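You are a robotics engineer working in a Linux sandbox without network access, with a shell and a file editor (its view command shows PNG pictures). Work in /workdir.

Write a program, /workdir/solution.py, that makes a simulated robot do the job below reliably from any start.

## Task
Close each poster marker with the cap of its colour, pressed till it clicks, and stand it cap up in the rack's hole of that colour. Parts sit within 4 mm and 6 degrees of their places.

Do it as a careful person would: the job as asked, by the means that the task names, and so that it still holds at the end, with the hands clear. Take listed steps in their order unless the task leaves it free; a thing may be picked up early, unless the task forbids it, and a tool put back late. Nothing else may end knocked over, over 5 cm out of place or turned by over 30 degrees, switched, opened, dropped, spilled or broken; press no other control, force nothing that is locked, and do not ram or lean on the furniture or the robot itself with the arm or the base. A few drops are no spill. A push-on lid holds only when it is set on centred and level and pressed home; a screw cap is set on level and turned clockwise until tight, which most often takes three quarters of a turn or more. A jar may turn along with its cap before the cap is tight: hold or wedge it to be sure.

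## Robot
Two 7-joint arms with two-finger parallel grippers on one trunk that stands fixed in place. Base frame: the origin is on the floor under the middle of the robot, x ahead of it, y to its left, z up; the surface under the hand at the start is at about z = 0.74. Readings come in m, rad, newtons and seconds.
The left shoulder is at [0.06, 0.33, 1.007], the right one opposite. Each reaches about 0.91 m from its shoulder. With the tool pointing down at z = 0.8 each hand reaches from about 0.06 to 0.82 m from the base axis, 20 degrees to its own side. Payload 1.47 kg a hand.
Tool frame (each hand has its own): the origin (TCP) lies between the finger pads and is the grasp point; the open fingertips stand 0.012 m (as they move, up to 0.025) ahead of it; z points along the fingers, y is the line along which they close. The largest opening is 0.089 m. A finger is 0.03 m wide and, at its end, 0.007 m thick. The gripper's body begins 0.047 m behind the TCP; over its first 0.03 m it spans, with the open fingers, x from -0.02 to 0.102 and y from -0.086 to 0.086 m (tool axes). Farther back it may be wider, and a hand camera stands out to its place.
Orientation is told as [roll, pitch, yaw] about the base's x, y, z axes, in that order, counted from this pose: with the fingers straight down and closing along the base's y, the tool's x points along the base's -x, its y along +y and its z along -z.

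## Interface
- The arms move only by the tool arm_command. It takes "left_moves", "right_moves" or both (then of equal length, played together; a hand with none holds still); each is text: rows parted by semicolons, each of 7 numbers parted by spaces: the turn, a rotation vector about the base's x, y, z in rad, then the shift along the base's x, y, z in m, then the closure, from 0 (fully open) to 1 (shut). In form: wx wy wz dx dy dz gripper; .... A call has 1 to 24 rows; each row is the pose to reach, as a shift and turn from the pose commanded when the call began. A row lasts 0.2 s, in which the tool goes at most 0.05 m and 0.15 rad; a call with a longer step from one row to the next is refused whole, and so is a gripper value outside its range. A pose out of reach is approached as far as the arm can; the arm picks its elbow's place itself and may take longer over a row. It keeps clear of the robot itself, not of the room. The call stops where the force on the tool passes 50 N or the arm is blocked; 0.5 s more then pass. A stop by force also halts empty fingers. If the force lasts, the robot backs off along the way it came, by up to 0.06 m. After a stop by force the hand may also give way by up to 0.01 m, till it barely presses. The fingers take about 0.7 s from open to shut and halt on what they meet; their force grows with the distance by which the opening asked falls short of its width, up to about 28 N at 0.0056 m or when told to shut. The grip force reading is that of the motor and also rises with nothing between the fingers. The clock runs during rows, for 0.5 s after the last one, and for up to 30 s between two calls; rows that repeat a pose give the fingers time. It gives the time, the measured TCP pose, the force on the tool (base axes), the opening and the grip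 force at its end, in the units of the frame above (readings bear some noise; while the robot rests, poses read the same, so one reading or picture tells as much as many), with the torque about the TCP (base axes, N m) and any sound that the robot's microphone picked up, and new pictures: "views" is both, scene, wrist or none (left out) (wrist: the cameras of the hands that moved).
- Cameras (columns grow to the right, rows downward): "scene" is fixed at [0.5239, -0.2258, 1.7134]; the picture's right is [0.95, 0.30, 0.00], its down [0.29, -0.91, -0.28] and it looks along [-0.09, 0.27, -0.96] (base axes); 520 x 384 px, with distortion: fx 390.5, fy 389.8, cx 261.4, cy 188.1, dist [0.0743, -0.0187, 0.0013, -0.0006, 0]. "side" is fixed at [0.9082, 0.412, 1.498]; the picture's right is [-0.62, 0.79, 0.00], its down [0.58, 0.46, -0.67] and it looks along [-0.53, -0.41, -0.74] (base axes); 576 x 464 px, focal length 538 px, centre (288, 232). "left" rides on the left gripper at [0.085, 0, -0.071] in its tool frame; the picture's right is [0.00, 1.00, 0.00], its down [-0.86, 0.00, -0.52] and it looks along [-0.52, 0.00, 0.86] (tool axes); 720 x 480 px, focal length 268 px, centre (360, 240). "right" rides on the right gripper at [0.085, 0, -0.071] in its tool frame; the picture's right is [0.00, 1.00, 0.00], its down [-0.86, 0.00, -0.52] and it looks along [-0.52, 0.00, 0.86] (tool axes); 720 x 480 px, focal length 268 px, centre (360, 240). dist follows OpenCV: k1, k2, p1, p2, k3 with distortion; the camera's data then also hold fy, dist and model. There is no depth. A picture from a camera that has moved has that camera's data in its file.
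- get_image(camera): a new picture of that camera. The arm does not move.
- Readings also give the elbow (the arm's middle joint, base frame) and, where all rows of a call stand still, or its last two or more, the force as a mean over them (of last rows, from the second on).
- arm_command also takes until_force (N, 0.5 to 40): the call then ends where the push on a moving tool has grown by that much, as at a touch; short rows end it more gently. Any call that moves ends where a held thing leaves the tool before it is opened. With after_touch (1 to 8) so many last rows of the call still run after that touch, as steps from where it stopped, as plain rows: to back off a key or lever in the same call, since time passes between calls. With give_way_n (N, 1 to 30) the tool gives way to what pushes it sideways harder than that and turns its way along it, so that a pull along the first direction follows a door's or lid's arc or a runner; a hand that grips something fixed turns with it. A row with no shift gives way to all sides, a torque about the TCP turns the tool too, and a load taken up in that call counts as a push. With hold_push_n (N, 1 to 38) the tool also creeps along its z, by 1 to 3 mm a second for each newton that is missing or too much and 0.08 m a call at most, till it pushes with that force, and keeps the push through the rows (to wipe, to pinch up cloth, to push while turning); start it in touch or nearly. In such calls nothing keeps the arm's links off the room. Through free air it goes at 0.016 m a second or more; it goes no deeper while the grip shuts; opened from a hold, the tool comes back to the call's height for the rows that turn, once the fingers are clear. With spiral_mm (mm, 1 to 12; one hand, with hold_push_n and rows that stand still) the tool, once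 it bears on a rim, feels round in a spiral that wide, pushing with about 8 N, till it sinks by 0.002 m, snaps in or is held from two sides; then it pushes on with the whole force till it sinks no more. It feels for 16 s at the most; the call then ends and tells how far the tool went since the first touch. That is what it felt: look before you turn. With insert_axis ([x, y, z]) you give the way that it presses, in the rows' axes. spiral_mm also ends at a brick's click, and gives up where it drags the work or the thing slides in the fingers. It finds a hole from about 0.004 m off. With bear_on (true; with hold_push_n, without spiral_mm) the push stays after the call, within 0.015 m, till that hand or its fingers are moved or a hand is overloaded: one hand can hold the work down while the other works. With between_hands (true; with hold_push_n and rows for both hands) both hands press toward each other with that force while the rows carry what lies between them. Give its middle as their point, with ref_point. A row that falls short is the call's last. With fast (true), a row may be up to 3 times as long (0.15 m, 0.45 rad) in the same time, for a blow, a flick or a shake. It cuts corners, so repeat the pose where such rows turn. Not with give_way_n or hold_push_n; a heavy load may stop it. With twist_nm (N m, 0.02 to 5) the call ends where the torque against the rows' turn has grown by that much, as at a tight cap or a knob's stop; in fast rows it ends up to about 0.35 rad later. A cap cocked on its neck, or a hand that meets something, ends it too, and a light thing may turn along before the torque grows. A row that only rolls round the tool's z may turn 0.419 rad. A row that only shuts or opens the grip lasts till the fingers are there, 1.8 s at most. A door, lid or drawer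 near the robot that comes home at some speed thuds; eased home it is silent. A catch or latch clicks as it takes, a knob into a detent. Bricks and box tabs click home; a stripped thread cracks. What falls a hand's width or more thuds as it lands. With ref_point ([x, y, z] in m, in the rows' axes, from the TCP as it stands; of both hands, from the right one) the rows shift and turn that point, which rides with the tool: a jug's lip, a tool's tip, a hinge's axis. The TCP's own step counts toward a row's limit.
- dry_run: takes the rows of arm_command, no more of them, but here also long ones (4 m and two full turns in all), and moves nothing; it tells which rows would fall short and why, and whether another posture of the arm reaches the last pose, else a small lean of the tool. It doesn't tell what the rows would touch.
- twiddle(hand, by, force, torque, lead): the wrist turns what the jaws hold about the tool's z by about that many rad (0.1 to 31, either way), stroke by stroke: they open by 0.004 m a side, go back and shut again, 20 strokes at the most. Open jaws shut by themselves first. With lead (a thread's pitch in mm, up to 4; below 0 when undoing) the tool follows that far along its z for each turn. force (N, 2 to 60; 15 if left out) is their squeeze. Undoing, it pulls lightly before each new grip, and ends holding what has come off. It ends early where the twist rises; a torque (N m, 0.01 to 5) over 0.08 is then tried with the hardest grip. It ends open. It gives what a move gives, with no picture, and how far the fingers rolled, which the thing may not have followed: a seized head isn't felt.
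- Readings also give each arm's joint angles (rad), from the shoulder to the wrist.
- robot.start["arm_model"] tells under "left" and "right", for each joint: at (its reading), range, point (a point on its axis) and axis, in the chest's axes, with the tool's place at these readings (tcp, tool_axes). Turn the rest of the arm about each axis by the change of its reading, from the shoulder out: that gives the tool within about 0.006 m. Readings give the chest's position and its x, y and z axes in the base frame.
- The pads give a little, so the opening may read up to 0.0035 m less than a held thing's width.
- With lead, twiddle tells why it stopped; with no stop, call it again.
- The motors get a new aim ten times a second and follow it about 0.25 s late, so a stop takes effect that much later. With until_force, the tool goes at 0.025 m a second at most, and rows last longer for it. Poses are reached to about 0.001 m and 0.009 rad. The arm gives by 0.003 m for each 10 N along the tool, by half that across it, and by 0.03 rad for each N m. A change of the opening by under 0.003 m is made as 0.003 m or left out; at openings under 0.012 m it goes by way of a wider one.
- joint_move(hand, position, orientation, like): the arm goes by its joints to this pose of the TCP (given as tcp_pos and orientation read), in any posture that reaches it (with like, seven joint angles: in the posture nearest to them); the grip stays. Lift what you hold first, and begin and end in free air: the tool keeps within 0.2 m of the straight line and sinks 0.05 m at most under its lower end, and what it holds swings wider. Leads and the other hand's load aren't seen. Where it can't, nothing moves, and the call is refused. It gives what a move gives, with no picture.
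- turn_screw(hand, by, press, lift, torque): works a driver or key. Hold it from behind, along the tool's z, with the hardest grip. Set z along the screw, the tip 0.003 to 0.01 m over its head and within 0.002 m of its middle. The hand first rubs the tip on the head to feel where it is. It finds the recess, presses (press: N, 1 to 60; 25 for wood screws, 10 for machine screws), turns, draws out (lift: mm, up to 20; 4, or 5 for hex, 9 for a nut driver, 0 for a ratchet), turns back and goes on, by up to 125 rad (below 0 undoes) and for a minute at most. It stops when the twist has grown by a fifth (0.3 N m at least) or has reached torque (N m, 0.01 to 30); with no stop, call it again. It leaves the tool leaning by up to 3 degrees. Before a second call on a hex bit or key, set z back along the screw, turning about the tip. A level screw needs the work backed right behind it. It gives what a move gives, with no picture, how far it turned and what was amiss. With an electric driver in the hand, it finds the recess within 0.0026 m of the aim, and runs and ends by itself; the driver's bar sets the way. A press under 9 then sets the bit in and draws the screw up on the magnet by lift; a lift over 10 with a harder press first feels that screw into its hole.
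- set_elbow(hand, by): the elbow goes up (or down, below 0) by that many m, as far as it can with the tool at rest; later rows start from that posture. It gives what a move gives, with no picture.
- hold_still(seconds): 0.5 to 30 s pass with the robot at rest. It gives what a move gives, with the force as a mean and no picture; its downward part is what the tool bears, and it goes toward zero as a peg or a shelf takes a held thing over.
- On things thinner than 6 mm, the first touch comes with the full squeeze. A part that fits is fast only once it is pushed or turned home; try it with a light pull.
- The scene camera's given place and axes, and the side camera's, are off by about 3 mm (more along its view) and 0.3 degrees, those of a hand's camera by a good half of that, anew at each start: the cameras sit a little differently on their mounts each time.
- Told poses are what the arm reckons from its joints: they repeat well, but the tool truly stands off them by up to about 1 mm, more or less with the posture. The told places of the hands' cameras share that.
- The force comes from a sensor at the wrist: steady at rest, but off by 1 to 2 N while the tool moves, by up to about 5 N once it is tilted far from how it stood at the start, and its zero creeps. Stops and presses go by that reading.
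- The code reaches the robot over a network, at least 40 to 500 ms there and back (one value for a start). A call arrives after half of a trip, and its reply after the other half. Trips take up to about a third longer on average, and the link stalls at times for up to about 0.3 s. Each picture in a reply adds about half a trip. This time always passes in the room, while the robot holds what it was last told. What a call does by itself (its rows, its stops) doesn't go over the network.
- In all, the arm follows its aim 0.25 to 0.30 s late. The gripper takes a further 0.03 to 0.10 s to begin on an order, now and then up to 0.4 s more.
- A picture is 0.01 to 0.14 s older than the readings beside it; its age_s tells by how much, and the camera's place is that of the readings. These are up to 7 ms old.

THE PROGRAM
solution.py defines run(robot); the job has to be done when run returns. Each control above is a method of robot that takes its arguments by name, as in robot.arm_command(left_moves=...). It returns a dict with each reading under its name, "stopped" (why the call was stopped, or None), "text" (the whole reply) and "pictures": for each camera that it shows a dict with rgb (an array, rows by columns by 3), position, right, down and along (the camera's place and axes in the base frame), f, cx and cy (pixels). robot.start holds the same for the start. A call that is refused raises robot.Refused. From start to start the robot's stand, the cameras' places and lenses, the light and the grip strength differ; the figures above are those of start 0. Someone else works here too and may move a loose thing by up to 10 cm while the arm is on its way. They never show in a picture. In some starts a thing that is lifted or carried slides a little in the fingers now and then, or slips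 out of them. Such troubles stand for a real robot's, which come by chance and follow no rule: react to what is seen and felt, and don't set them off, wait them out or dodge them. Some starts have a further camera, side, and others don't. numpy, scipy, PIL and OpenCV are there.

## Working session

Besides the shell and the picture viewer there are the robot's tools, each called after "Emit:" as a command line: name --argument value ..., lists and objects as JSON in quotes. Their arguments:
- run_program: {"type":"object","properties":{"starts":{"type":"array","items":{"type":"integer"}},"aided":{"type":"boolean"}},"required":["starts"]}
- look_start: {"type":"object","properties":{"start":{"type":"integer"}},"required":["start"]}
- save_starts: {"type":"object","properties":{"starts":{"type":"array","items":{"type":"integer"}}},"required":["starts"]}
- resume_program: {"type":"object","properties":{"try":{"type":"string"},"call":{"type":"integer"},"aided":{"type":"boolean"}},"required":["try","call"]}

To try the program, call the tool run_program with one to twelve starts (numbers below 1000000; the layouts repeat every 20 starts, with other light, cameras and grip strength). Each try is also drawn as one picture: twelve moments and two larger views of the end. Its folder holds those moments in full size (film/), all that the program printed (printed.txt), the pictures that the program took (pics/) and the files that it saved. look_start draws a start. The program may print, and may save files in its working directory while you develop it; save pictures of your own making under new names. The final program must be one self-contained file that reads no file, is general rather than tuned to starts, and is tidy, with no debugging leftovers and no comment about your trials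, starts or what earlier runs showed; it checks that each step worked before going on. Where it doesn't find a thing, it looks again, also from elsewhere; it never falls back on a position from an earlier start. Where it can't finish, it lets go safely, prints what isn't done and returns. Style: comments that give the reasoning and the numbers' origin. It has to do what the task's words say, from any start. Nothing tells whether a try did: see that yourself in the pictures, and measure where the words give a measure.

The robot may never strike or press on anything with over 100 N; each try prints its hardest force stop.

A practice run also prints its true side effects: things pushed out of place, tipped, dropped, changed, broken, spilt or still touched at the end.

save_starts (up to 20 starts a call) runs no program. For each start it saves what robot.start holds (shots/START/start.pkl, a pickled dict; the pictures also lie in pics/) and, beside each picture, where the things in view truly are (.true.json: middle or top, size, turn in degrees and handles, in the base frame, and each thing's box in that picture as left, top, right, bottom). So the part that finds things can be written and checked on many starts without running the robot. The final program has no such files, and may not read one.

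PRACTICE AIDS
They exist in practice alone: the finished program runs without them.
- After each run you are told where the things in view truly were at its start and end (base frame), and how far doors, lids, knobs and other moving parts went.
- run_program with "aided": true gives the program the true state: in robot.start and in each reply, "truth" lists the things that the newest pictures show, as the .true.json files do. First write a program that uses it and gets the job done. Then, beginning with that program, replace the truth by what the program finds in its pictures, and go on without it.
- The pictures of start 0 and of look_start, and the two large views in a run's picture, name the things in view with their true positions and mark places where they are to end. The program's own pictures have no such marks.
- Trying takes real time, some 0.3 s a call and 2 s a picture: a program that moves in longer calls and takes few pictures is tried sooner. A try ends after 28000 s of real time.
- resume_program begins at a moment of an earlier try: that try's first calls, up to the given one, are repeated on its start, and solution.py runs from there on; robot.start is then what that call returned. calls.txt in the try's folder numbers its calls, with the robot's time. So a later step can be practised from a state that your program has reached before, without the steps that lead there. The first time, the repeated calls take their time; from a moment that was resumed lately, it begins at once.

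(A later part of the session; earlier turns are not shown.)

```bash
cd /workdir; python3 -c "
import json,pickle,glob
for s in range(20):
    T={}
    for f in glob.glob(f'shots/{s}/pics/*.true.json'):
        for t in json.load(open(f))['things']: T[t['name']]=t
    d=pickle.load(open(f'shots/{s}/start.pkl','rb'))
    print('==',s,list(d['pictures']),d['left_tcp_pos'],d['right_tcp_pos'],d['left_orientation'],d['right_orientation'],d['chest position'],d['pictures']['scene']['position'])
    for n,t in sorted(T.items()):
        print('  ',n,t['centre'],t['size'],t['yaw'],t['tilt'],t['foot_top_z'], {k:v for k,v in t.items() if k not in ('name','centre','size','yaw','tilt','foot_top_z','box')} or '')
" > all.txt; head -c 29000 all.txt
```

```text
== 0 ['scene', 'right', 'left', 'side'] [0.3987, 0.2349, 1.1049] [0.3831, -0.0803, 1.0941] [0.0, 0.0, 0.0] [0.0, 0.0, 0.0] [-0.0001, -0.0001, 1.007] [ 0.5239 -0.2258  1.7134]
   black poster marker [0.526, 0.252, 0.757] [0.016, 0.016, 0.128] 90.0 90 [0.748, 0.765] 
   black poster marker cap [0.545, 0.0, 0.766] [0.018, 0.018, 0.034] 90.0 0 [0.749, 0.783] 
   blue poster marker [0.544, 0.16, 0.757] [0.016, 0.016, 0.128] 90.0 90 [0.748, 0.765] 
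   blue poster marker cap [0.49, -0.108, 0.766] [0.018, 0.018, 0.034] 90.0 0 [0.749, 0.783] 
   green poster marker [0.544, 0.298, 0.757] [0.016, 0.016, 0.128] 90.0 90 [0.748, 0.765] 
   green poster marker cap [0.49, -0.036, 0.766] [0.018, 0.018, 0.034] 90.0 0 [0.749, 0.783] 
   marker rack [0.678, 0.0, 0.772] [0.28, 0.06, 0.046] -90.0 0 [0.749, 0.795] 
   marker work board [0.59, 0.0, 0.746] [0.64, 0.31, 0.012] -90.0 0 [0.74, 0.752] 
   orange poster marker [0.544, 0.206, 0.757] [0.016, 0.016, 0.128] 90.0 90 [0.748, 0.765] 
   orange poster marker cap [0.545, -0.072, 0.766] [0.018, 0.018, 0.034] 90.0 0 [0.749, 0.783] 
   purple poster marker [0.526, -0.219, 0.757] [0.016, 0.016, 0.128] 90.0 90 [0.748, 0.765] 
   purple poster marker cap [0.49, 0.108, 0.766] [0.018, 0.018, 0.034] 90.0 0 [0.749, 0.783] 
   red poster marker [0.544, -0.269, 0.757] [0.016, 0.016, 0.128] 90.0 90 [0.748, 0.765] 
   red poster marker cap [0.49, 0.036, 0.766] [0.018, 0.018, 0.034] 90.0 0 [0.749, 0.783] 
   yellow poster marker [0.544, -0.169, 0.757] [0.016, 0.016, 0.128] 90.0 90 [0.748, 0.765] 
   yellow poster marker cap [0.545, 0.072, 0.766] [0.018, 0.018, 0.034] 90.0 0 [0.749, 0.783] 
== 1 ['scene', 'right', 'left', 'side'] [0.4226, 0.1878, 1.0565] [0.4579, -0.2095, 1.0108] [0.0, 0.0, 0.0] [0.0, -0.002, 0.002] [0.0, -0.0, 1.0069] [ 0.5212 -0.3789  1.6997]
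   black poster marker [0.626, 0.152, 0.757] [0.016, 0.016, 0.128] 90.0 90 [0.748, 0.765] 
   black poster marker cap [0.645, -0.1, 0.766] [0.018, 0.018, 0.034] 90.0 0 [0.749, 0.783] 
   blue poster marker [0.644, 0.06, 0.757] [0.016, 0.016, 0.128] 90.0 90 [0.748, 0.765] 
   blue poster marker cap [0.59, -0.208, 0.766] [0.018, 0.018, 0.034] 90.0 0 [0.749, 0.783] 
   green poster marker [0.644, 0.198, 0.757] [0.016, 0.016, 0.128] 90.0 90 [0.748, 0.765] 
   green poster marker cap [0.59, -0.136, 0.766] [0.018, 0.018, 0.034] 90.0 0 [0.749, 0.783] 
   marker rack [0.778, -0.1, 0.772] [0.28, 0.06, 0.046] -90.0 0 [0.749, 0.795] 
   marker work board [0.69, -0.1, 0.746] [0.64, 0.31, 0.012] -90.0 0 [0.74, 0.752] 
   orange poster marker [0.644, 0.106, 0.757] [0.016, 0.016, 0.128] 90.0 90 [0.748, 0.765] 
   orange poster marker cap [0.645, -0.172, 0.766] [0.018, 0.018, 0.034] 90.0 0 [0.749, 0.783] 
   purple poster marker [0.626, -0.319, 0.757] [0.016, 0.016, 0.128] 90.0 90 [0.748, 0.765] 
   purple poster marker cap [0.59, 0.008, 0.766] [0.018, 0.018, 0.034] 90.0 0 [0.749, 0.783] 
   red poster marker [0.644, -0.369, 0.757] [0.016, 0.016, 0.128] 90.0 90 [0.748, 0.765] 
   red poster marker cap [0.59, -0.064, 0.766] [0.018, 0.018, 0.034] 90.0 0 [0.749, 0.783] 
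   yellow poster marker [0.644, -0.269, 0.757] [0.016, 0.016, 0.128] 90.0 90 [0.748, 0.765] 
   yellow poster marker cap [0.645, -0.028, 0.766] [0.018, 0.018, 0.034] 90.0 0 [0.749, 0.783] 
== 2 ['scene', 'right', 'left', 'side'] [0.4132, 0.3899, 1.0401] [0.5571, -0.0506, 1.0315] [0.0, -0.002, 0.0] [0.0, 0.0, 0.0] [0.0001, -0.0, 1.0068] [0.7245 0.1592 1.7479]
   black poster marker [0.626, 0.352, 0.757] [0.016, 0.016, 0.128] 90.0 90 [0.748, 0.765] 
   black poster marker cap [0.645, 0.1, 0.766] [0.018, 0.018, 0.034] 90.0 0 [0.749, 0.783] 
   blue poster marker [0.644, 0.26, 0.757] [0.016, 0.016, 0.128] 90.0 90 [0.748, 0.765] 
   blue poster marker cap [0.59, -0.008, 0.766] [0.018, 0.018, 0.034] 90.0 0 [0.749, 0.783] 
   green poster marker [0.644, 0.398, 0.757] [0.016, 0.016, 0.128] 90.0 90 [0.748, 0.765] 
   green poster marker cap [0.59, 0.064, 0.766] [0.018, 0.018, 0.034] 90.0 0 [0.749, 0.783] 
   marker rack [0.778, 0.1, 0.772] [0.28, 0.06, 0.046] -90.0 0 [0.749, 0.795] 
   marker work board [0.69, 0.1, 0.746] [0.64, 0.31, 0.012] -90.0 0 [0.74, 0.752] 
   orange poster marker [0.644, 0.306, 0.757] [0.016, 0.016, 0.128] 90.0 90 [0.748, 0.765] 
   orange poster marker cap [0.645, 0.028, 0.766] [0.018, 0.018, 0.034] 90.0 0 [0.749, 0.783] 
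   purple poster marker [0.626, -0.119, 0.757] [0.016, 0.016, 0.128] 90.0 90 [0.748, 0.765] 
   purple poster marker cap [0.59, 0.208, 0.766] [0.018, 0.018, 0.034] 90.0 0 [0.749, 0.783] 
   red poster marker [0.644, -0.169, 0.757] [0.016, 0.016, 0.128] 90.0 90 [0.748, 0.765] 
   red poster marker cap [0.59, 0.136, 0.766] [0.018, 0.018, 0.034] 90.0 0 [0.749, 0.783] 
   yellow poster marker [0.644, -0.069, 0.757] [0.016, 0.016, 0.128] 90.0 90 [0.748, 0.765] 
   yellow poster marker cap [0.645, 0.172, 0.766] [0.018, 0.018, 0.034] 90.0 0 [0.749, 0.783] 
== 3 ['scene', 'right', 'left', 'side'] [0.4026, 0.227, 1.0971] [0.3851, -0.0731, 1.0669] [0.0, 0.0, -0.002] [0.0, -0.002, 0.0] [-0.0, 0.0001, 1.0069] [0.4029 0.0592 1.7464]
   black poster marker [0.576, 0.302, 0.757] [0.016, 0.016, 0.128] 90.0 90 [0.748, 0.765] 
   black poster marker cap [0.595, 0.05, 0.766] [0.018, 0.018, 0.034] 90.0 0 [0.749, 0.783] 
   blue poster marker [0.594, 0.21, 0.757] [0.016, 0.016, 0.128] 90.0 90 [0.748, 0.765] 
   blue poster marker cap [0.54, -0.058, 0.766] [0.018, 0.018, 0.034] 90.0 0 [0.749, 0.783] 
   green poster marker [0.594, 0.348, 0.757] [0.016, 0.016, 0.128] 90.0 90 [0.748, 0.765] 
   green poster marker cap [0.54, 0.014, 0.766] [0.018, 0.018, 0.034] 90.0 0 [0.749, 0.783] 
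   marker work board [0.64, 0.05, 0.746] [0.64, 0.31, 0.012] -90.0 0 [0.74, 0.752] 
   orange poster marker [0.594, 0.256, 0.757] [0.016, 0.016, 0.128] 90.0 90 [0.748, 0.765] 
   orange poster marker cap [0.595, -0.022, 0.766] [0.018, 0.018, 0.034] 90.0 0 [0.749, 0.783] 
   purple poster marker [0.576, -0.169, 0.757] [0.016, 0.016, 0.128] 90.0 90 [0.748, 0.765] 
   purple poster marker cap [0.54, 0.158, 0.766] [0.018, 0.018, 0.034] 90.0 0 [0.749, 0.783] 
   red poster marker [0.594, -0.219, 0.757] [0.016, 0.016, 0.128] 90.0 90 [0.748, 0.765] 
   red poster marker cap [0.54, 0.086, 0.766] [0.018, 0.018, 0.034] 90.0 0 [0.749, 0.783] 
   yellow poster marker [0.594, -0.119, 0.757] [0.016, 0.016, 0.128] 90.0 90 [0.748, 0.765] 
   yellow poster marker cap [0.595, 0.122, 0.766] [0.018, 0.018, 0.034] 90.0 0 [0.749, 0.783] 
== 4 ['scene', 'right', 'left', 'side'] [0.3546, 0.1657, 1.0994] [0.4252, -0.1825, 1.0513] [0.0, 0.0, 0.0] [0.0, 0.0, 0.0] [-0.0001, 0.0001, 1.007] [0.7129 0.1802 1.6891]
   black poster marker [0.526, 0.202, 0.757] [0.016, 0.016, 0.128] 90.0 90 [0.748, 0.765] 
   black poster marker cap [0.545, -0.05, 0.766] [0.018, 0.018, 0.034] 90.0 0 [0.749, 0.783] 
   blue poster marker [0.544, 0.11, 0.757] [0.016, 0.016, 0.128] 90.0 90 [0.748, 0.765] 
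   blue poster marker cap [0.49, -0.158, 0.766] [0.018, 0.018, 0.034] 90.0 0 [0.749, 0.783] 
   green poster marker [0.544, 0.248, 0.757] [0.016, 0.016, 0.128] 90.0 90 [0.748, 0.765] 
   green poster marker cap [0.49, -0.086, 0.766] [0.018, 0.018, 0.034] 90.0 0 [0.749, 0.783] 
   marker rack [0.678, -0.05, 0.772] [0.28, 0.06, 0.046] -90.0 0 [0.749, 0.795] 
   marker work board [0.59, -0.05, 0.746] [0.64, 0.31, 0.012] -90.0 0 [0.74, 0.752] 
   orange poster marker [0.544, 0.156, 0.757] [0.016, 0.016, 0.128] 90.0 90 [0.748, 0.765] 
   orange poster marker cap [0.545, -0.122, 0.766] [0.018, 0.018, 0.034] 90.0 0 [0.749, 0.783] 
   purple poster marker [0.526, -0.269, 0.757] [0.016, 0.016, 0.128] 90.0 90 [0.748, 0.765] 
   purple poster marker cap [0.49, 0.058, 0.766] [0.018, 0.018, 0.034] 90.0 0 [0.749, 0.783] 
   red poster marker [0.544, -0.319, 0.757] [0.016, 0.016, 0.128] 90.0 90 [0.748, 0.765] 
   red poster marker cap [0.49, -0.014, 0.766] [0.018, 0.018, 0.034] 90.0 0 [0.749, 0.783] 
   yellow poster marker [0.544, -0.219, 0.757] [0.016, 0.016, 0.128] 90.0 90 [0.748, 0.765] 
   yellow poster marker cap [0.545, 0.022, 0.766] [0.018, 0.018, 0.034] 90.0 0 [0.749, 0.783] 
== 5 ['scene', 'right', 'left', 'side'] [0.3485, 0.305, 1.1006] [0.461, -0.0475, 1.0055] [0.0, 0.0, 0.002] [0.002, 0.0, 0.0] [-0.0001, 0.0002, 1.0071] [ 0.6731 -0.0514  1.7293]
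   black poster marker [0.526, 0.302, 0.757] [0.016, 0.016, 0.128] 90.0 90 [0.748, 0.765] 
   black poster marker cap [0.545, 0.05, 0.766] [0.018, 0.018, 0.034] 90.0 0 [0.749, 0.783] 
   blue poster marker [0.544, 0.21, 0.757] [0.016, 0.016, 0.128] 90.0 90 [0.748, 0.765] 
   blue poster marker cap [0.49, -0.058, 0.766] [0.018, 0.018, 0.034] 90.0 0 [0.749, 0.783] 
   green poster marker [0.544, 0.348, 0.757] [0.016, 0.016, 0.128] 90.0 90 [0.748, 0.765] 
   green poster marker cap [0.49, 0.014, 0.766] [0.018, 0.018, 0.034] 90.0 0 [0.749, 0.783] 
   marker rack [0.678, 0.05, 0.772] [0.28, 0.06, 0.046] -90.0 0 [0.749, 0.795] 
   marker work board [0.59, 0.05, 0.746] [0.64, 0.31, 0.012] -90.0 0 [0.74, 0.752] 
   orange poster marker [0.544, 0.256, 0.757] [0.016, 0.016, 0.128] 90.0 90 [0.748, 0.765] 
   orange poster marker cap [0.545, -0.022, 0.766] [0.018, 0.018, 0.034] 90.0 0 [0.749, 0.783] 
   purple poster marker [0.526, -0.169, 0.757] [0.016, 0.016, 0.128] 90.0 90 [0.748, 0.765] 
   purple poster marker cap [0.49, 0.158, 0.766] [0.018, 0.018, 0.034] 90.0 0 [0.749, 0.783] 
   red poster marker [0.544, -0.219, 0.757] [0.016, 0.016, 0.128] 90.0 90 [0.748, 0.765] 
   red poster marker cap [0.49, 0.086, 0.766] [0.018, 0.018, 0.034] 90.0 0 [0.749, 0.783] 
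   yellow poster marker [0.544, -0.119, 0.757] [0.016, 0.016, 0.128] 90.0 90 [0.748, 0.765] 
   yellow poster marker cap [0.545, 0.122, 0.766] [0.018, 0.018, 0.034] 90.0 0 [0.749, 0.783] 
== 6 ['scene', 'right', 'left', 'side'] [0.4261, 0.3216, 1.0637] [0.3735, -0.1174, 1.0812] [0.0, -0.003, -0.002] [0.0, 0.001, 0.0] [-0.0002, -0.0001, 1.007] [0.7033 0.1267 1.7385]
   black poster marker [0.626, 0.302, 0.757] [0.016, 0.016, 0.128] 90.0 90 [0.748, 0.765] 
   black poster marker cap [0.645, 0.05, 0.766] [0.018, 0.018, 0.034] 90.0 0 [0.749, 0.783] 
   blue poster marker [0.644, 0.21, 0.757] [0.016, 0.016, 0.128] 90.0 90 [0.748, 0.765] 
   blue poster marker cap [0.59, -0.058, 0.766] [0.018, 0.018, 0.034] 90.0 0 [0.749, 0.783] 
   green poster marker [0.644, 0.348, 0.757] [0.016, 0.016, 0.128] 90.0 90 [0.748, 0.765] 
   green poster marker cap [0.59, 0.014, 0.766] [0.018, 0.018, 0.034] 90.0 0 [0.749, 0.783] 
   orange poster marker [0.644, 0.256, 0.757] [0.016, 0.016, 0.128] 90.0 90 [0.748, 0.765] 
   orange poster marker cap [0.645, -0.022, 0.766] [0.018, 0.018, 0.034] 90.0 0 [0.749, 0.783] 
   purple poster marker [0.626, -0.169, 0.757] [0.016, 0.016, 0.128] 90.0 90 [0.748, 0.765] 
   purple poster marker cap [0.59, 0.158, 0.766] [0.018, 0.018, 0.034] 90.0 0 [0.749, 0.783] 
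   red poster marker [0.644, -0.219, 0.757] [0.016, 0.016, 0.128] 90.0 90 [0.748, 0.765] 
   red poster marker cap [0.59, 0.086, 0.766] [0.018, 0.018, 0.034] 90.0 0 [0.749, 0.783] 
   yellow poster marker [0.644, -0.119, 0.757] [0.016, 0.016, 0.128] 90.0 90 [0.748, 0.765] 
   yellow poster marker cap [0.645, 0.122, 0.766] [0.018, 0.018, 0.034] 90.0 0 [0.749, 0.783] 
== 7 ['scene', 'right', 'left', 'side'] [0.4499, 0.2874, 1.0199] [0.4428, -0.1336, 1.0363] [-0.001, -0.002, 0.002] [0.0, 0.0, 0.0] [-0.0002, -0.0001, 1.0069] [ 0.5511 -0.3096  1.6807]
   black poster marker [0.526, 0.252, 0.757] [0.016, 0.016, 0.128] 90.0 90 [0.748, 0.765] 
   black poster marker cap [0.545, 0.0, 0.766] [0.018, 0.018, 0.034] 90.0 0 [0.749, 0.783] 
   blue poster marker [0.544, 0.16, 0.757] [0.016, 0.016, 0.128] 90.0 90 [0.748, 0.765] 
   blue poster marker cap [0.49, -0.108, 0.766] [0.018, 0.018, 0.034] 90.0 0 [0.749, 0.783] 
   green poster marker [0.544, 0.298, 0.757] [0.016, 0.016, 0.128] 90.0 90 [0.748, 0.765] 
   green poster marker cap [0.49, -0.036, 0.766] [0.018, 0.018, 0.034] 90.0 0 [0.749, 0.783] 
   marker rack [0.678, 0.0, 0.772] [0.28, 0.06, 0.046] -90.0 0 [0.749, 0.795] 
   marker work board [0.59, 0.0, 0.746] [0.64, 0.31, 0.012] -90.0 0 [0.74, 0.752] 
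   orange poster marker [0.544, 0.206, 0.757] [0.016, 0.016, 0.128] 90.0 90 [0.748, 0.765] 
   orange poster marker cap [0.545, -0.072, 0.766] [0.018, 0.018, 0.034] 90.0 0 [0.749, 0.783] 
   purple poster marker [0.526, -0.219, 0.757] [0.016, 0.016, 0.128] 90.0 90 [0.748, 0.765] 
   purple poster marker cap [0.49, 0.108, 0.766] [0.018, 0.018, 0.034] 90.0 0 [0.749, 0.783] 
   red poster marker [0.544, -0.269, 0.757] [0.016, 0.016, 0.128] 90.0 90 [0.748, 0.765] 
   red poster marker cap [0.49, 0.036, 0.766] [0.018, 0.018, 0.034] 90.0 0 [0.749, 0.783] 
   yellow poster marker [0.544, -0.169, 0.757] [0.016, 0.016, 0.128] 90.0 90 [0.748, 0.765] 
   yellow poster marker cap [0.545, 0.072, 0.766] [0.018, 0.018, 0.034] 90.0 0 [0.749, 0.783] 
== 8 ['scene', 'right', 'left', 'side'] [0.375, 0.1137, 1.1008] [0.4261, -0.1803, 1.0185] [0.002, 0.0, 0.0] [0.0, 0.002, 0.0] [0.0, 0.0001, 1.007] [ 0.7641 -0.0196  1.7375]
   black poster marker [0.626, 0.152, 0.757] [0.016, 0.016, 0.128] 90.0 90 [0.748, 0.765] 
   black poster marker cap [0.645, -0.1, 0.766] [0.018, 0.018, 0.034] 90.0 0 [0.749, 0.783] 
   blue poster marker [0.644, 0.06, 0.757] [0.016, 0.016, 0.128] 90.0 90 [0.748, 0.765] 
   blue poster marker cap [0.59, -0.208, 0.766] [0.018, 0.018, 0.034] 90.0 0 [0.749, 0.783] 
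   green poster marker [0.644, 0.198, 0.757] [0.016, 0.016, 0.128] 90.0 90 [0.748, 0.765] 
   green poster marker cap [0.59, -0.136, 0.766] [0.018, 0.018, 0.034] 90.0 0 [0.749, 0.783] 
   marker rack [0.778, -0.1, 0.772] [0.28, 0.06, 0.046] -90.0 0 [0.749, 0.795] 
   marker work board [0.69, -0.1, 0.746] [0.64, 0.31, 0.012] -90.0 0 [0.74, 0.752] 
   orange poster marker [0.644, 0.106, 0.757] [0.016, 0.016, 0.128] 90.0 90 [0.748, 0.765] 
   orange poster marker cap [0.645, -0.172, 0.766] [0.018, 0.018, 0.034] 90.0 0 [0.749, 0.783] 
   purple poster marker [0.626, -0.319, 0.757] [0.016, 0.016, 0.128] 90.0 90 [0.748, 0.765] 
   purple poster marker cap [0.59, 0.008, 0.766] [0.018, 0.018, 0.034] 90.0 0 [0.749, 0.783] 
   red poster marker [0.644, -0.369, 0.757] [0.016, 0.016, 0.128] 90.0 90 [0.748, 0.765] 
   red poster marker cap [0.59, -0.064, 0.766] [0.018, 0.018, 0.034] 90.0 0 [0.749, 0.783] 
   yellow poster marker [0.644, -0.269, 0.757] [0.016, 0.016, 0.128] 90.0 90 [0.748, 0.765] 
   yellow poster marker cap [0.645, -0.028, 0.766] [0.018, 0.018, 0.034] 90.0 0 [0.749, 0.783] 
== 9 ['scene', 'right', 'left', 'side'] [0.3734, 0.2734, 1.0818] [0.4523, -0.0987, 1.0214] [0.0, 0.0, 0.0] [-0.002, 0.0, 0.002] [0.0, 0.0, 1.007] [0.75   0.1164 1.7405]
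   black poster marker [0.626, 0.352, 0.757] [0.016, 0.016, 0.128] 90.0 90 [0.748, 0.765] 
   black poster marker cap [0.645, 0.1, 0.766] [0.018, 0.018, 0.034] 90.0 0 [0.749, 0.783] 
   blue poster marker [0.644, 0.26, 0.757] [0.016, 0.016, 0.128] 90.0 90 [0.748, 0.765] 
   blue poster marker cap [0.59, -0.008, 0.766] [0.018, 0.018, 0.034] 90.0 0 [0.749, 0.783] 
   green poster marker [0.644, 0.398, 0.757] [0.016, 0.016, 0.128] 90.0 90 [0.748, 0.765] 
   green poster marker cap [0.59, 0.064, 0.766] [0.018, 0.018, 0.034] 90.0 0 [0.749, 0.783] 
   marker work board [0.69, 0.1, 0.746] [0.64, 0.31, 0.012] -90.0 0 [0.74, 0.752] 
   orange poster marker [0.644, 0.306, 0.757] [0.016, 0.016, 0.128] 90.0 90 [0.748, 0.765] 
   orange poster marker cap [0.645, 0.028, 0.766] [0.018, 0.018, 0.034] 90.0 0 [0.749, 0.783] 
   purple poster marker [0.626, -0.119, 0.757] [0.016, 0.016, 0.128] 90.0 90 [0.748, 0.765] 
   purple poster marker cap [0.59, 0.208, 0.766] [0.018, 0.018, 0.034] 90.0 0 [0.749, 0.783] 
   red poster marker [0.644, -0.169, 0.757] [0.016, 0.016, 0.128] 90.0 90 [0.748, 0.765] 
   red poster marker cap [0.59, 0.136, 0.766] [0.018, 0.018, 0.034] 90.0 0 [0.749, 0.783] 
   yellow poster marker [0.644, -0.069, 0.757] [0.016, 0.016, 0.128] 90.0 90 [0.748, 0.765] 
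   yellow poster marker cap [0.645, 0.172, 0.766] [0.018, 0.018, 0.034] 90.0 0 [0.749, 0.783] 
== 10 ['scene', 'right', 'left', 'side'] [0.432, 0.3096, 1.0328] [0.4487, -0.1138, 1.0333] [0.0, 0.0, 0.0] [0.0, 0.0, 0.0] [-0.0001, 0.0001, 1.007] [ 0.5689 -0.2418  1.7021]
   black poster marker [0.576, 0.302, 0.757] [0.016, 0.016, 0.128] 90.0 90 [0.748, 0.765] 
   black poster marker cap [0.595, 0.05, 0.766] [0.018, 0.018, 0.034] 90.0 0 [0.749, 0.783] 
   blue poster marker [0.594, 0.21, 0.757] [0.016, 0.016, 0.128] 90.0 90 [0.748, 0.765] 
   blue poster marker cap [0.54, -0.058, 0.766] [0.018, 0.018, 0.034] 90.0 0 [0.749, 0.783] 
   green poster marker [0.594, 0.348, 0.757] [0.016, 0.016, 0.128] 90.0 90 [0.748, 0.765] 
   green poster marker cap [0.54, 0.014, 0.766] [0.018, 0.018, 0.034] 90.0 0 [0.749, 0.783] 
   marker rack [0.728, 0.05, 0.772] [0.28, 0.06, 0.046] -90.0 0 [0.749, 0.795] 
   marker work board [0.64, 0.05, 0.746] [0.64, 0.31, 0.012] -90.0 0 [0.74, 0.752] 
   orange poster marker [0.594, 0.256, 0.757] [0.016, 0.016, 0.128] 90.0 90 [0.748, 0.765] 
   orange poster marker cap [0.595, -0.022, 0.766] [0.018, 0.018, 0.034] 90.0 0 [0.749, 0.783] 
   purple poster marker [0.576, -0.169, 0.757] [0.016, 0.016, 0.128] 90.0 90 [0.748, 0.765] 
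   purple poster marker cap [0.54, 0.158, 0.766] [0.018, 0.018, 0.034] 90.0 0 [0.749, 0.783] 
   red poster marker [0.594, -0.219, 0.757] [0.016, 0.016, 0.128] 90.0 90 [0.748, 0.765] 
   red poster marker cap [0.54, 0.086, 0.766] [0.018, 0.018, 0.034] 90.0 0 [0.749, 0.783] 
   yellow poster marker [0.594, -0.119, 0.757] [0.016, 0.016, 0.128] 90.0 90 [0.748, 0.765] 
   yellow poster marker cap [0.595, 0.122, 0.766] [0.018, 0.018, 0.034] 90.0 0 [0.749, 0.783] 
== 11 ['scene', 'right', 'left', 'side'] [0.428, 0.1761, 1.0418] [0.4395, -0.1447, 1.0228] [0.0, 0.0, 0.0] [0.0, 0.0, 0.0] [-0.0001, 0.0, 1.0068] [ 0.5615 -0.1806  1.7363]
   black poster marker [0.526, 0.202, 0.757] [0.016, 0.016, 0.128] 90.0 90 [0.748, 0.765] 
   black poster marker cap [0.545, -0.05, 0.766] [0.018, 0.018, 0.034] 90.0 0 [0.749, 0.783] 
   blue poster marker [0.544, 0.11, 0.757] [0.016, 0.016, 0.128] 90.0 90 [0.748, 0.765] 
   blue poster marker cap [0.49, -0.158, 0.766] [0.018, 0.018, 0.034] 90.0 0 [0.749, 0.783] 
   green poster marker [0.544, 0.248, 0.757] [0.016, 0.016, 0.128] 90.0 90 [0.748, 0.765] 
   green poster marker cap [0.49, -0.086, 0.766] [0.018, 0.018, 0.034] 90.0 0 [0.749, 0.783] 
   marker rack [0.678, -0.05, 0.772] [0.28, 0.06, 0.046] -90.0 0 [0.749, 0.795] 
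   marker work board [0.59, -0.05, 0.746] [0.64, 0.31, 0.012] -90.0 0 [0.74, 0.752] 
   orange poster marker [0.544, 0.156, 0.757] [0.016, 0.016, 0.128] 90.0 90 [0.748, 0.765] 
   orange poster marker cap [0.545, -0.122, 0.766] [0.018, 0.018, 0.034] 90.0 0 [0.749, 0.783] 
   purple poster marker [0.526, -0.269, 0.757] [0.016, 0.016, 0.128] 90.0 90 [0.748, 0.765] 
   purple poster marker cap [0.49, 0.058, 0.766] [0.018, 0.018, 0.034] 90.0 0 [0.749, 0.783] 
   red poster marker [0.544, -0.319, 0.757] [0.016, 0.016, 0.128] 90.0 90 [0.748, 0.765] 
   red poster marker cap [0.49, -0.014, 0.766] [0.018, 0.018, 0.034] 90.0 0 [0.749, 0.783] 
   yellow poster marker [0.544, -0.219, 0.757] [0.016, 0.016, 0.128] 90.0 90 [0.748, 0.765] 
   yellow poster marker cap [0.545, 0.022, 0.766] [0.018, 0.018, 0.034] 90.0 0 [0.749, 0.783] 
== 12 ['scene', 'right', 'left', 'side'] [0.4663, 0.3127, 1.052] [0.4595, -0.0528, 1.01] [-0.002, 0.0, 0.0] [-0.002, 0.0, 0.0] [0.0001, 0.0001, 1.0071] [0.655  0.0248 1.7393]
   black poster marker [0.526, 0.302, 0.757] [0.016, 0.016, 0.128] 90.0 90 [0.748, 0.765] 
   black poster marker cap [0.545, 0.05, 0.766] [0.018, 0.018, 0.034] 90.0 0 [0.749, 0.783] 
   blue poster marker [0.544, 0.21, 0.757] [0.016, 0.016, 0.128] 90.0 90 [0.748, 0.765] 
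   blue poster marker cap [0.49, -0.058, 0.766] [0.018, 0.018, 0.034] 90.0 0 [0.749, 0.783] 
   green poster marker [0.544, 0.348, 0.757] [0.016, 0.016, 0.128] 90.0 90 [0.748, 0.765] 
   green poster marker cap [0.49, 0.014, 0.766] [0.018, 0.018, 0.034] 90.0 0 [0.749, 0.783] 
   marker rack [0.678, 0.05, 0.772] [0.28, 0.06, 0.046] -90.0 0 [0.749, 0.795] 
   marker work board [0.59, 0.05, 0.746] [0.64, 0.31, 0.012] -90.0 0 [0.74, 0.752] 
   orange poster marker [0.544, 0.256, 0.757] [0.016, 0.016, 0.128] 90.0 90 [0.748, 0.765] 
   orange poster marker cap [0.545, -0.022, 0.766] [0.018, 0.018, 0.034] 90.0 0 [0.749, 0.783] 
   purple poster marker [0.526, -0.169, 0.757] [0.016, 0.016, 0.128] 90.0 90 [0.748, 0.765] 
   purple poster marker cap [0.49, 0.158, 0.766] [0.018, 0.018, 0.034] 90.0 0 [0.749, 0.783] 
   red poster marker [0.544, -0.219, 0.757] [0.016, 0.016, 0.128] 90.0 90 [0.748, 0.765] 
   red poster marker cap [0.49, 0.086, 0.766] [0.018, 0.018, 0.034] 90.0 0 [0.749, 0.783] 
   yellow poster marker [0.544, -0.119, 0.757] [0.016, 0.016, 0.128] 90.0 90 [0.748, 0.765] 
   yellow poster marker cap [0.545, 0.122, 0.766] [0.018, 0.018, 0.034] 90.0 0 [0.749, 0.783] 
== 13 ['scene', 'right', 'left', 'side'] [0.3645, 0.2852, 1.0772] [0.4526, -0.096, 1.0347] [-0.003, 0.002, 0.0] [0.0, 0.0, 0.0] [0.0002, 0.0001, 1.0068] [0.8377 0.1918 1.6959]
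   black poster marker [0.626, 0.302, 0.757] [0.016, 0.016, 0.128] 90.0 90 [0.748, 0.765] 
   black poster marker cap [0.645, 0.05, 0.766] [0.018, 0.018, 0.034] 90.0 0 [0.749, 0.783] 
   blue poster marker [0.644, 0.21, 0.757] [0.016, 0.016, 0.128] 90.0 90 [0.748, 0.765] 
   blue poster marker cap [0.59, -0.058, 0.766] [0.018, 0.018, 0.034] 90.0 0 [0.749, 0.783] 
   green poster marker [0.644, 0.348, 0.757] [0.016, 0.016, 0.128] 90.0 90 [0.748, 0.765] 
   green poster marker cap [0.59, 0.014, 0.766] [0.018, 0.018, 0.034] 90.0 0 [0.749, 0.783] 
   marker rack [0.778, 0.05, 0.772] [0.28, 0.06, 0.046] -90.0 0 [0.749, 0.795] 
   marker work board [0.69, 0.05, 0.746] [0.64, 0.31, 0.012] -90.0 0 [0.74, 0.752] 
   orange poster marker [0.644, 0.256, 0.757] [0.016, 0.016, 0.128] 90.0 90 [0.748, 0.765] 
   orange poster marker cap [0.645, -0.022, 0.766] [0.018, 0.018, 0.034] 90.0 0 [0.749, 0.783] 
   purple poster marker [0.626, -0.169, 0.757] [0.016, 0.016, 0.128] 90.0 90 [0.748, 0.765] 
   purple poster marker cap [0.59, 0.158, 0.766] [0.018, 0.018, 0.034] 90.0 0 [0.749, 0.783] 
   red poster marker [0.644, -0.219, 0.757] [0.016, 0.016, 0.128] 90.0 90 [0.748, 0.765] 
   red poster marker cap [0.59, 0.086, 0.766] [0.018, 0.018, 0.034] 90.0 0 [0.749, 0.783] 
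   yellow poster marker [0.644, -0.119, 0.757] [0.016, 0.016, 0.128] 90.0 90 [0.748, 0.765] 
   yellow poster marker cap [0.645, 0.122, 0.766] [0.018, 0.018, 0.034] 90.0 0 [0.749, 0.783] 
== 14 ['scene', 'right', 'left', 'side'] [0.4121, 0.3405, 1.0674] [0.4434, -0.1332, 1.046] [0.002, -0.002, 0.0] [0.0, 0.0, 0.0] [0.0001, -0.0001, 1.0068] [0.3836 0.2028 1.7284]
   black poster marker [0.576, 0.302, 0.757] [0.016, 0.016, 0.128] 90.0 90 [0.748, 0.765] 
   black poster marker cap [0.595, 0.05, 0.766] [0.018, 0.018, 0.034] 90.0 0 [0.749, 0.783] 
   blue poster marker [0.594, 0.21, 0.757] [0.016, 0.016, 0.128] 90.0 90 [0.748, 0.765] 
   blue poster marker cap [0.54, -0.058, 0.766] [0.018, 0.018, 0.034] 90.0 0 [0.749, 0.783] 
   green poster marker [0.594, 0.348, 0.757] [0.016, 0.016, 0.128] 90.0 90 [0.748, 0.765] 
   green poster marker cap [0.54, 0.014, 0.766] [0.018, 0.018, 0.034] 90.0 0 [0.749, 0.783] 
   marker rack [0.728, 0.05, 0.772] [0.28, 0.06, 0.046] -90.0 0 [0.749, 0.795] 
   marker work board [0.64, 0.05, 0.746] [0.64, 0.31, 0.012] -90.0 0 [0.74, 0.752] 
   orange poster marker [0.594, 0.256, 0.757] [0.016, 0.016, 0.128] 90.0 90 [0.748, 0.765] 
   orange poster marker cap [0.595, -0.022, 0.766] [0.018, 0.018, 0.034] 90.0 0 [0.749, 0.783] 
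   purple poster marker [0.576, -0.169, 0.757] [0.016, 0.016, 0.128] 90.0 90 [0.748, 0.765] 
   purple poster marker cap [0.54, 0.158, 0.766] [0.018, 0.018, 0.034] 90.0 0 [0.749, 0.783] 
   red poster marker [0.594, -0.219, 0.757] [0.016, 0.016, 0.128] 90.0 90 [0.748, 0.765] 
   red poster marker cap [0.54, 0.086, 0.766] [0.018, 0.018, 0.034] 90.0 0 [0.749, 0.783] 
   yellow poster marker [0.594, -0.119, 0.757] [0.016, 0.016, 0.128] 90.0 90 [0.748, 0.765] 
   yellow poster marker cap [0.595, 0.122, 0.766] [0.018, 0.018, 0.034] 90.0 0 [0.749, 0.783] 
== 15 ['scene', 'right', 'left', 'side'] [0.4651, 0.2062, 1.0427] [0.4384, -0.1508, 1.055] [-0.002, 0.0, 0.002] [-0.002, -0.003, 0.002] [-0.0, 0.0, 1.0071] [ 0.501  -0.1959  1.7372]
   black poster marker [0.526, 0.202, 0.757] [0.016, 0.016, 0.128] 90.0 90 [0.748, 0.765] 
   black poster marker cap [0.545, -0.05, 0.766] [0.018, 0.018, 0.034] 90.0 0 [0.749, 0.783] 
   blue poster marker [0.544, 0.11, 0.757] [0.016, 0.016, 0.128] 90.0 90 [0.748, 0.765] 
   blue poster marker cap [0.49, -0.158, 0.766] [0.018, 0.018, 0.034] 90.0 0 [0.749, 0.783] 
   green poster marker [0.544, 0.248, 0.757] [0.016, 0.016, 0.128] 90.0 90 [0.748, 0.765] 
   green poster marker cap [0.49, -0.086, 0.766] [0.018, 0.018, 0.034] 90.0 0 [0.749, 0.783] 
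   marker rack [0.678, -0.05, 0.772] [0.28, 0.06, 0.046] -90.0 0 [0.749, 0.795] 
   marker work board [0.59, -0.05, 0.746] [0.64, 0.31, 0.012] -90.0 0 [0.74, 0.752] 
   orange poster marker [0.544, 0.156, 0.757] [0.016, 0.016, 0.128] 90.0 90 [0.748, 0.765] 
   orange poster marker cap [0.545, -0.122, 0.766] [0.018, 0.018, 0.034] 90.0 0 [0.749, 0.783] 
   purple poster marker [0.526, -0.269, 0.757] [0.016, 0.016, 0.128] 90.0 90 [0.748, 0.765] 
   purple poster marker cap [0.49, 0.058, 0.766] [0.018, 0.018, 0.034] 90.0 0 [0.749, 0.783] 
   red poster marker [0.544, -0.319, 0.757] [0.016, 0.016, 0.128] 90.0 90 [0.748, 0.765] 
   red poster marker cap [0.49, -0.014, 0.766] [0.018, 0.018, 0.034] 90.0 0 [0.749, 0.783] 
   yellow poster marker [0.544, -0.219, 0.757] [0.016, 0.016, 0.128] 90.0 90 [0.748, 0.765] 
   yellow poster marker cap [0.545, 0.022, 0.766] [0.018, 0.018, 0.034] 90.0 0 [0.749, 0.783] 
== 16 ['scene', 'right', 'left', 'side'] [0.3664, 0.283, 1.1081] [0.4582, -0.0615, 1.0182] [0.0, 0.0, 0.0] [0.0, -0.002, 0.003] [0.0001, 0.0, 1.0068] [ 0.6452 -0.0878  1.7301]
   black poster marker [0.526, 0.302, 0.757] [0.016, 0.016, 0.128] 90.0 90 [0.748, 0.765] 
   black poster marker cap [0.545, 0.05, 0.766] [0.018, 0.018, 0.034] 90.0 0 [0.749, 0.783] 
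   blue poster marker [0.544, 0.21, 0.757] [0.016, 0.016, 0.128] 90.0 90 [0.748, 0.765] 
   blue poster marker cap [0.49, -0.058, 0.766] [0.018, 0.018, 0.034] 90.0 0 [0.749, 0.783] 
   green poster marker [0.544, 0.348, 0.757] [0.016, 0.016, 0.128] 90.0 90 [0.748, 0.765] 
   green poster marker cap [0.49, 0.014, 0.766] [0.018, 0.018, 0.034] 90.0 0 [0.749, 0.783] 
   marker rack [0.678, 0.05, 0.772] [0.28, 0.06, 0.046] -90.0 0 [0.749, 0.795] 
   marker work board [0.59, 0.05, 0.746] [0.64, 0.31, 0.012] -90.0 0 [0.74, 0.752] 
   orange poster marker [0.544, 0.256, 0.757] [0.016, 0.016, 0.128] 90.0 90 [0.748, 0.765] 
   orange poster marker cap [0.545, -0.022, 0.766] [0.018, 0.018, 0.034] 90.0 0 [0.749, 0.783] 
   purple poster marker [0.526, -0.169, 0.757] [0.016, 0.016, 0.128] 90.0 90 [0.748, 0.765] 
   purple poster marker cap [0.49, 0.158, 0.766] [0.018, 0.018, 0.034] 90.0 0 [0.749, 0.783] 
   red poster marker [0.544, -0.219, 0.757] [0.016, 0.016, 0.128] 90.0 90 [0.748, 0.765] 
   red poster marker cap [0.49, 0.086, 0.766] [0.018, 0.018, 0.034] 90.0 0 [0.749, 0.783] 
   yellow poster marker [0.544, -0.119, 0.757] [0.016, 0.016, 0.128] 90.0 90 [0.748, 0.765] 
   yellow poster marker cap [0.545, 0.122, 0.766] [0.018, 0.018, 0.034] 90.0 0 [0.749, 0.783] 
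== 17 ['scene', 'right', 'left', 'side'] [0.3662, 0.2827, 1.0814] [0.3875, -0.0567, 1.0671] [0.0, 0.0, 0.002] [0.0, 0.0, 0.0] [-0.0002, -0.0, 1.0072] [0.5963 0.1108 1.7509]
   black poster marker [0.626, 0.302, 0.757] [0.016, 0.016, 0.128] 90.0 90 [0.748, 0.765] 
   black poster marker cap [0.645, 0.05, 0.766] [0.018, 0.018, 0.034] 90.0 0 [0.749, 0.783] 
   blue poster marker [0.644, 0.21, 0.757] [0.016, 0.016, 0.128] 90.0 90 [0.748, 0.765] 
   blue poster marker cap [0.59, -0.058, 0.766] [0.018, 0.018, 0.034] 90.0 0 [0.749, 0.783] 
   green poster marker [0.644, 0.348, 0.757] [0.016, 0.016, 0.128] 90.0 90 [0.748, 0.765] 
   green poster marker cap [0.59, 0.014, 0.766] [0.018, 0.018, 0.034] 90.0 0 [0.749, 0.783] 
   orange poster marker [0.644, 0.256, 0.757] [0.016, 0.016, 0.128] 90.0 90 [0.748, 0.765] 
   orange poster marker cap [0.645, -0.022, 0.766] [0.018, 0.018, 0.034] 90.0 0 [0.749, 0.783] 
   purple poster marker [0.626, -0.169, 0.757] [0.016, 0.016, 0.128] 90.0 90 [0.748, 0.765] 
   purple poster marker cap [0.59, 0.158, 0.766] [0.018, 0.018, 0.034] 90.0 0 [0.749, 0.783] 
   red poster marker [0.644, -0.219, 0.757] [0.016, 0.016, 0.128] 90.0 90 [0.748, 0.765] 
   red poster marker cap [0.59, 0.086, 0.766] [0.018, 0.018, 0.034] 90.0 0 [0.749, 0.783] 
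   yellow poster marker [0.644, -0.119, 0.757] [0.016, 0.016, 0.128] 90.0 90 [0.748, 0.765] 
   yellow poster marker cap [0.645, 0.122, 0.766] [0.018, 0.018, 0.034] 90.0 0 [0.749, 0.783] 
== 18 ['scene', 'right', 'left', 'side'] [0.456, 0.2783, 1.0098] [0.3878, -0.053
```

```bash
cd /workdir; grep -E "==|board" all.txt | tail -8; python3 -c "
from PIL import Image
im=Image.open('shots/0/pics/000_side.png').crop((20,170,440,464)).resize((1260,882),Image.LANCZOS); im.save('a.png')
ims=[Image.open(f'shots/{s}/pics/000_scene.png') for s in range(1,7)]
W=Image.new('RGB',(520*3,384*2))
for i,m in enumerate(ims): W.paste(m,((i%3)*520,(i//3)*384))
W.save('b.png')
"
```

```text
   marker work board [0.59, -0.05, 0.746] [0.64, 0.31, 0.012] -90.0 0 [0.74, 0.752] 
== 16 ['scene', 'right', 'left', 'side'] [0.3664, 0.283, 1.1081] [0.4582, -0.0615, 1.0182] [0.0, 0.0, 0.0] [0.0, -0.002, 0.003] [0.0001, 0.0, 1.0068] [ 0.6452 -0.0878  1.7301]
   marker work board [0.59, 0.05, 0.746] [0.64, 0.31, 0.012] -90.0 0 [0.74, 0.752] 
== 17 ['scene', 'right', 'left', 'side'] [0.3662, 0.2827, 1.0814] [0.3875, -0.0567, 1.0671] [0.0, 0.0, 0.002] [0.0, 0.0, 0.0] [-0.0002, -0.0, 1.0072] [0.5963 0.1108 1.7509]
== 18 ['scene', 'right', 'left', 'side'] [0.456, 0.2783, 1.0098] [0.3878, -0.053, 1.08] [-0.002, 0.002, 0.0] [0.0, 0.0, 0.002] [0.0, -0.0001, 1.0071] [ 0.5844 -0.1468  1.7279]
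   marker work board [0.59, 0.05, 0.746] [0.64, 0.31, 0.012] -90.0 0 [0.74, 0.752] 
== 19 ['scene', 'right', 'left', 'side'] [0.5511, 0.3139, 1.0237] [0.3821, -0.0844, 1.0746] [0.002, -0.002, 0.005] [0.0, 0.0, 0.002] [-0.0, -0.0, 1.0071] [0.8456 0.009  1.7086]
   marker work board [0.69, 0.05, 0.746] [0.64, 0.31, 0.012] -90.0 0 [0.74, 0.752] 
```

View /workdir/a.png

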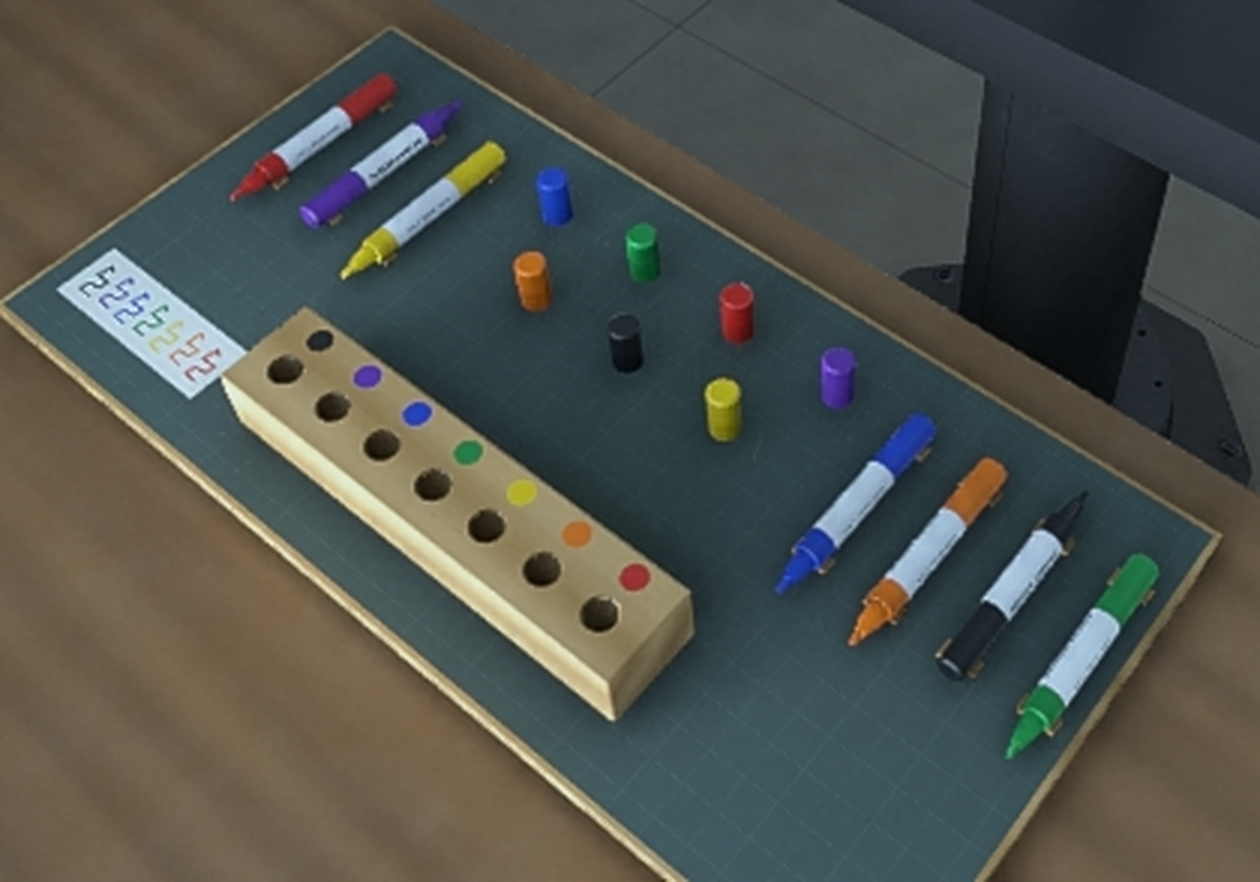

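View /workdir/b.png

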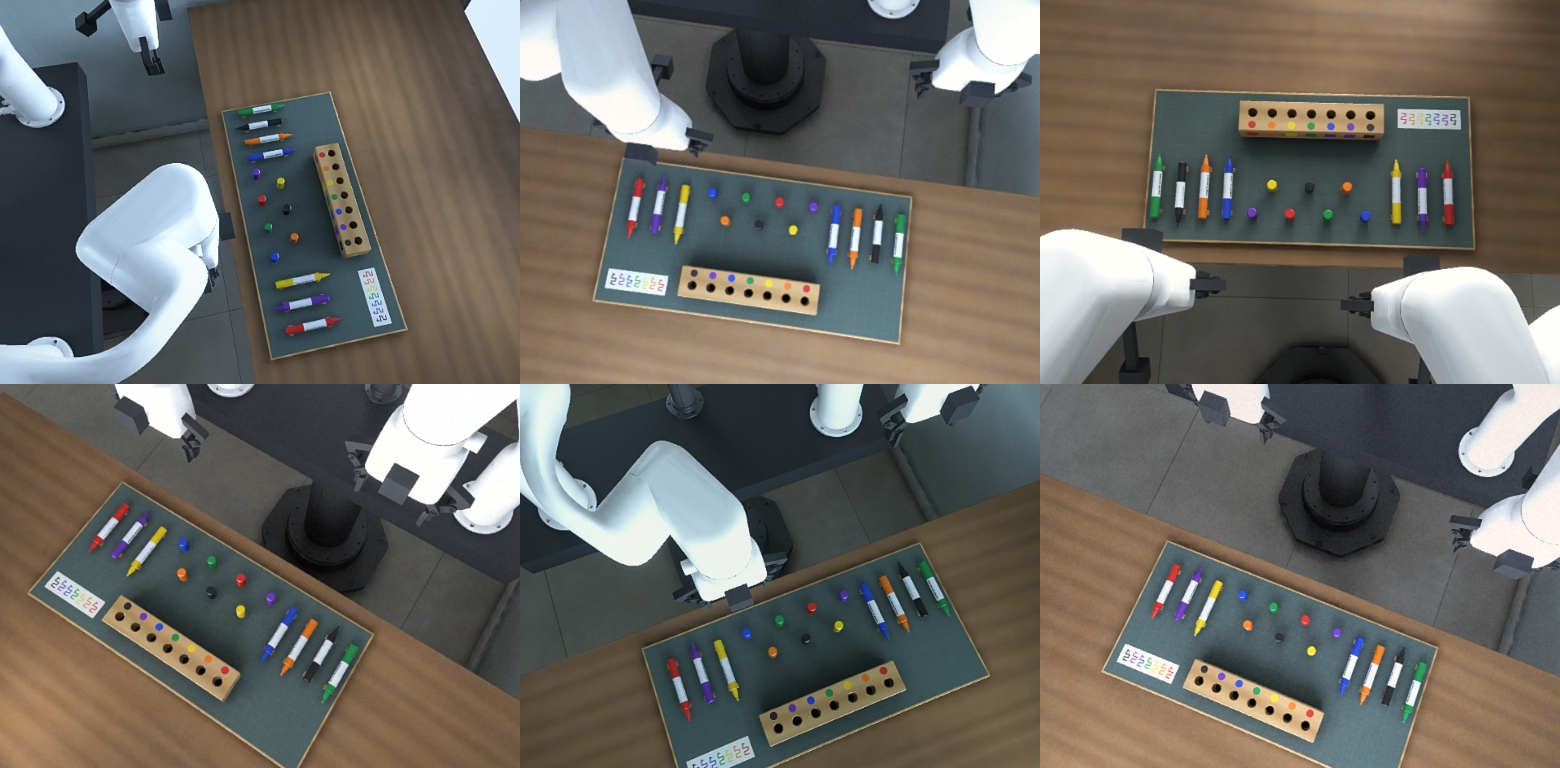

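```bash
mkdir -p /workdir/dev; cd /workdir; cat > dev/base.py <<'EOF'
import numpy as np, cv2, pickle, sys, os
from scipy.spatial.transform import Rotation as Rot
np.set_printoptions(precision=4, suppress=True, linewidth=160)
R0 = np.diag([-1.0, 1.0, -1.0])
def rpy2R(o): return Rot.from_euler('xyz', o).as_matrix() @ R0
def R2rpy(R): return Rot.from_matrix(R @ R0).as_euler('xyz')
def rv(v): return Rot.from_rotvec(v).as_matrix()
def logR(R): return Rot.from_matrix(R).as_rotvec()
class X:
    def __init__(s, robot):
        s.r = robot; s.last = robot.start; s.log=[]
        s.g = {'left':0.,'right':0.}
        s.cmd = {h:s.pose(h) for h in s.g}
    def pose(s,h): return np.array(s.last[h+'_tcp_pos']), rpy2R(s.last[h+'_orientation'])
    def rows(s,h,p,R,g,n):
        p0,R0_=s.cmd[h]; w=logR(R@R0_.T); d=p-p0
        return [np.r_[w*k/n,d*k/n,g] for k in range(1,n+1)]
    def move(s,h,p=None,R=None,g=None,step=0.04,hold=0,**kw):
        p=s.cmd[h][0] if p is None else np.array(p,float); R=s.cmd[h][1] if R is None else R
        g=s.g[h] if g is None else g
        while True:
            p0,Ra=s.cmd[h]; w=logR(R@Ra.T); d=p-p0
            n=int(max(1,np.ceil(np.linalg.norm(w)/0.14),np.ceil(np.linalg.norm(d)/step)))
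            m=min(n,24-hold)
            rows=[np.r_[w*k/n,d*k/n,g] for k in range(1,m+1)]
            if m==n: rows+= [rows[-1]]*hold
            t='; '.join(' '.join('%.5f'%v for v in r) for r in rows)
            k=dict(kw)
            if m<n: k.pop('views',None)
            s.last=s.r.arm_command(**{h+'_moves':t},**k); s.g[h]=g
            s.cmd[h]=(p0+rows[-1][3:6],rv(rows[-1][:3])@Ra)
            if s.last['stopped']:
                print('STOP',s.last['stopped']); s.cmd[h]=s.pose(h); break
            if m==n: break
        s.log.append(s.last)
        return s.last
    def show(s,h,tag=''):
        L=s.last; p,R=s.pose(h)
        print(tag,'t=%.1f'%L['time'],h,p,'err',(p-s.cmd[h][0])*1e3,logR(R@s.cmd[h][1].T),'F',L[h+'_ft_force'],'o',L[h+'_opening'],L[h+'_grip_force'],'q',L[h+'_joint angles'])
    def pic(s,c):
        r=s.r.get_image(camera=c); s.log.append(r); return r
    def save(s): pickle.dump(s.log,open('log.pkl','wb'))
EOF
cat > dev/e1.py <<'EOF'
def run(robot):
    x=X(robot)
    r=x.move('left',[0.56,0.23,0.86],views='wrist'); print(r['text']); print({k:v for k,v in r.items() if k not in('pictures','text','truth')})
    r=x.move('right',[0.53,-0.072,0.84],views='wrist'); x.show('right')
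    r=x.move('right',[0.53,-0.072,0.92],views='wrist'); x.show('right')
    r=x.move('right',[0.68,-0.072,0.85],views='wrist'); x.show('right')
    r=x.move('right',[0.55,-0.22,0.90],rpy2R([0,0,-1.57]),views='wrist'); x.show('right')
    r=x.move('right',[0.55,-0.22,0.84],rpy2R([0,0,-3.1]),views='wrist'); x.show('right')
    r=x.move('left',[0.58,0.16,0.80],views='wrist',g=0.5); x.show('left')
    r=x.move('left',[0.55,0.2,0.9],rpy2R([0,0,1.57]),views='wrist',g=0.8); x.show('left')
    r=robot.dry_run(left_moves='0 0 0 0.5 0 0 0'); print(r)
    print(x.pic('side')['text'])
    print(os.getcwd(), os.listdir('.'))
    x.save()
EOF
cat dev/base.py dev/e1.py > solution.py
```

```text
(no output)
```

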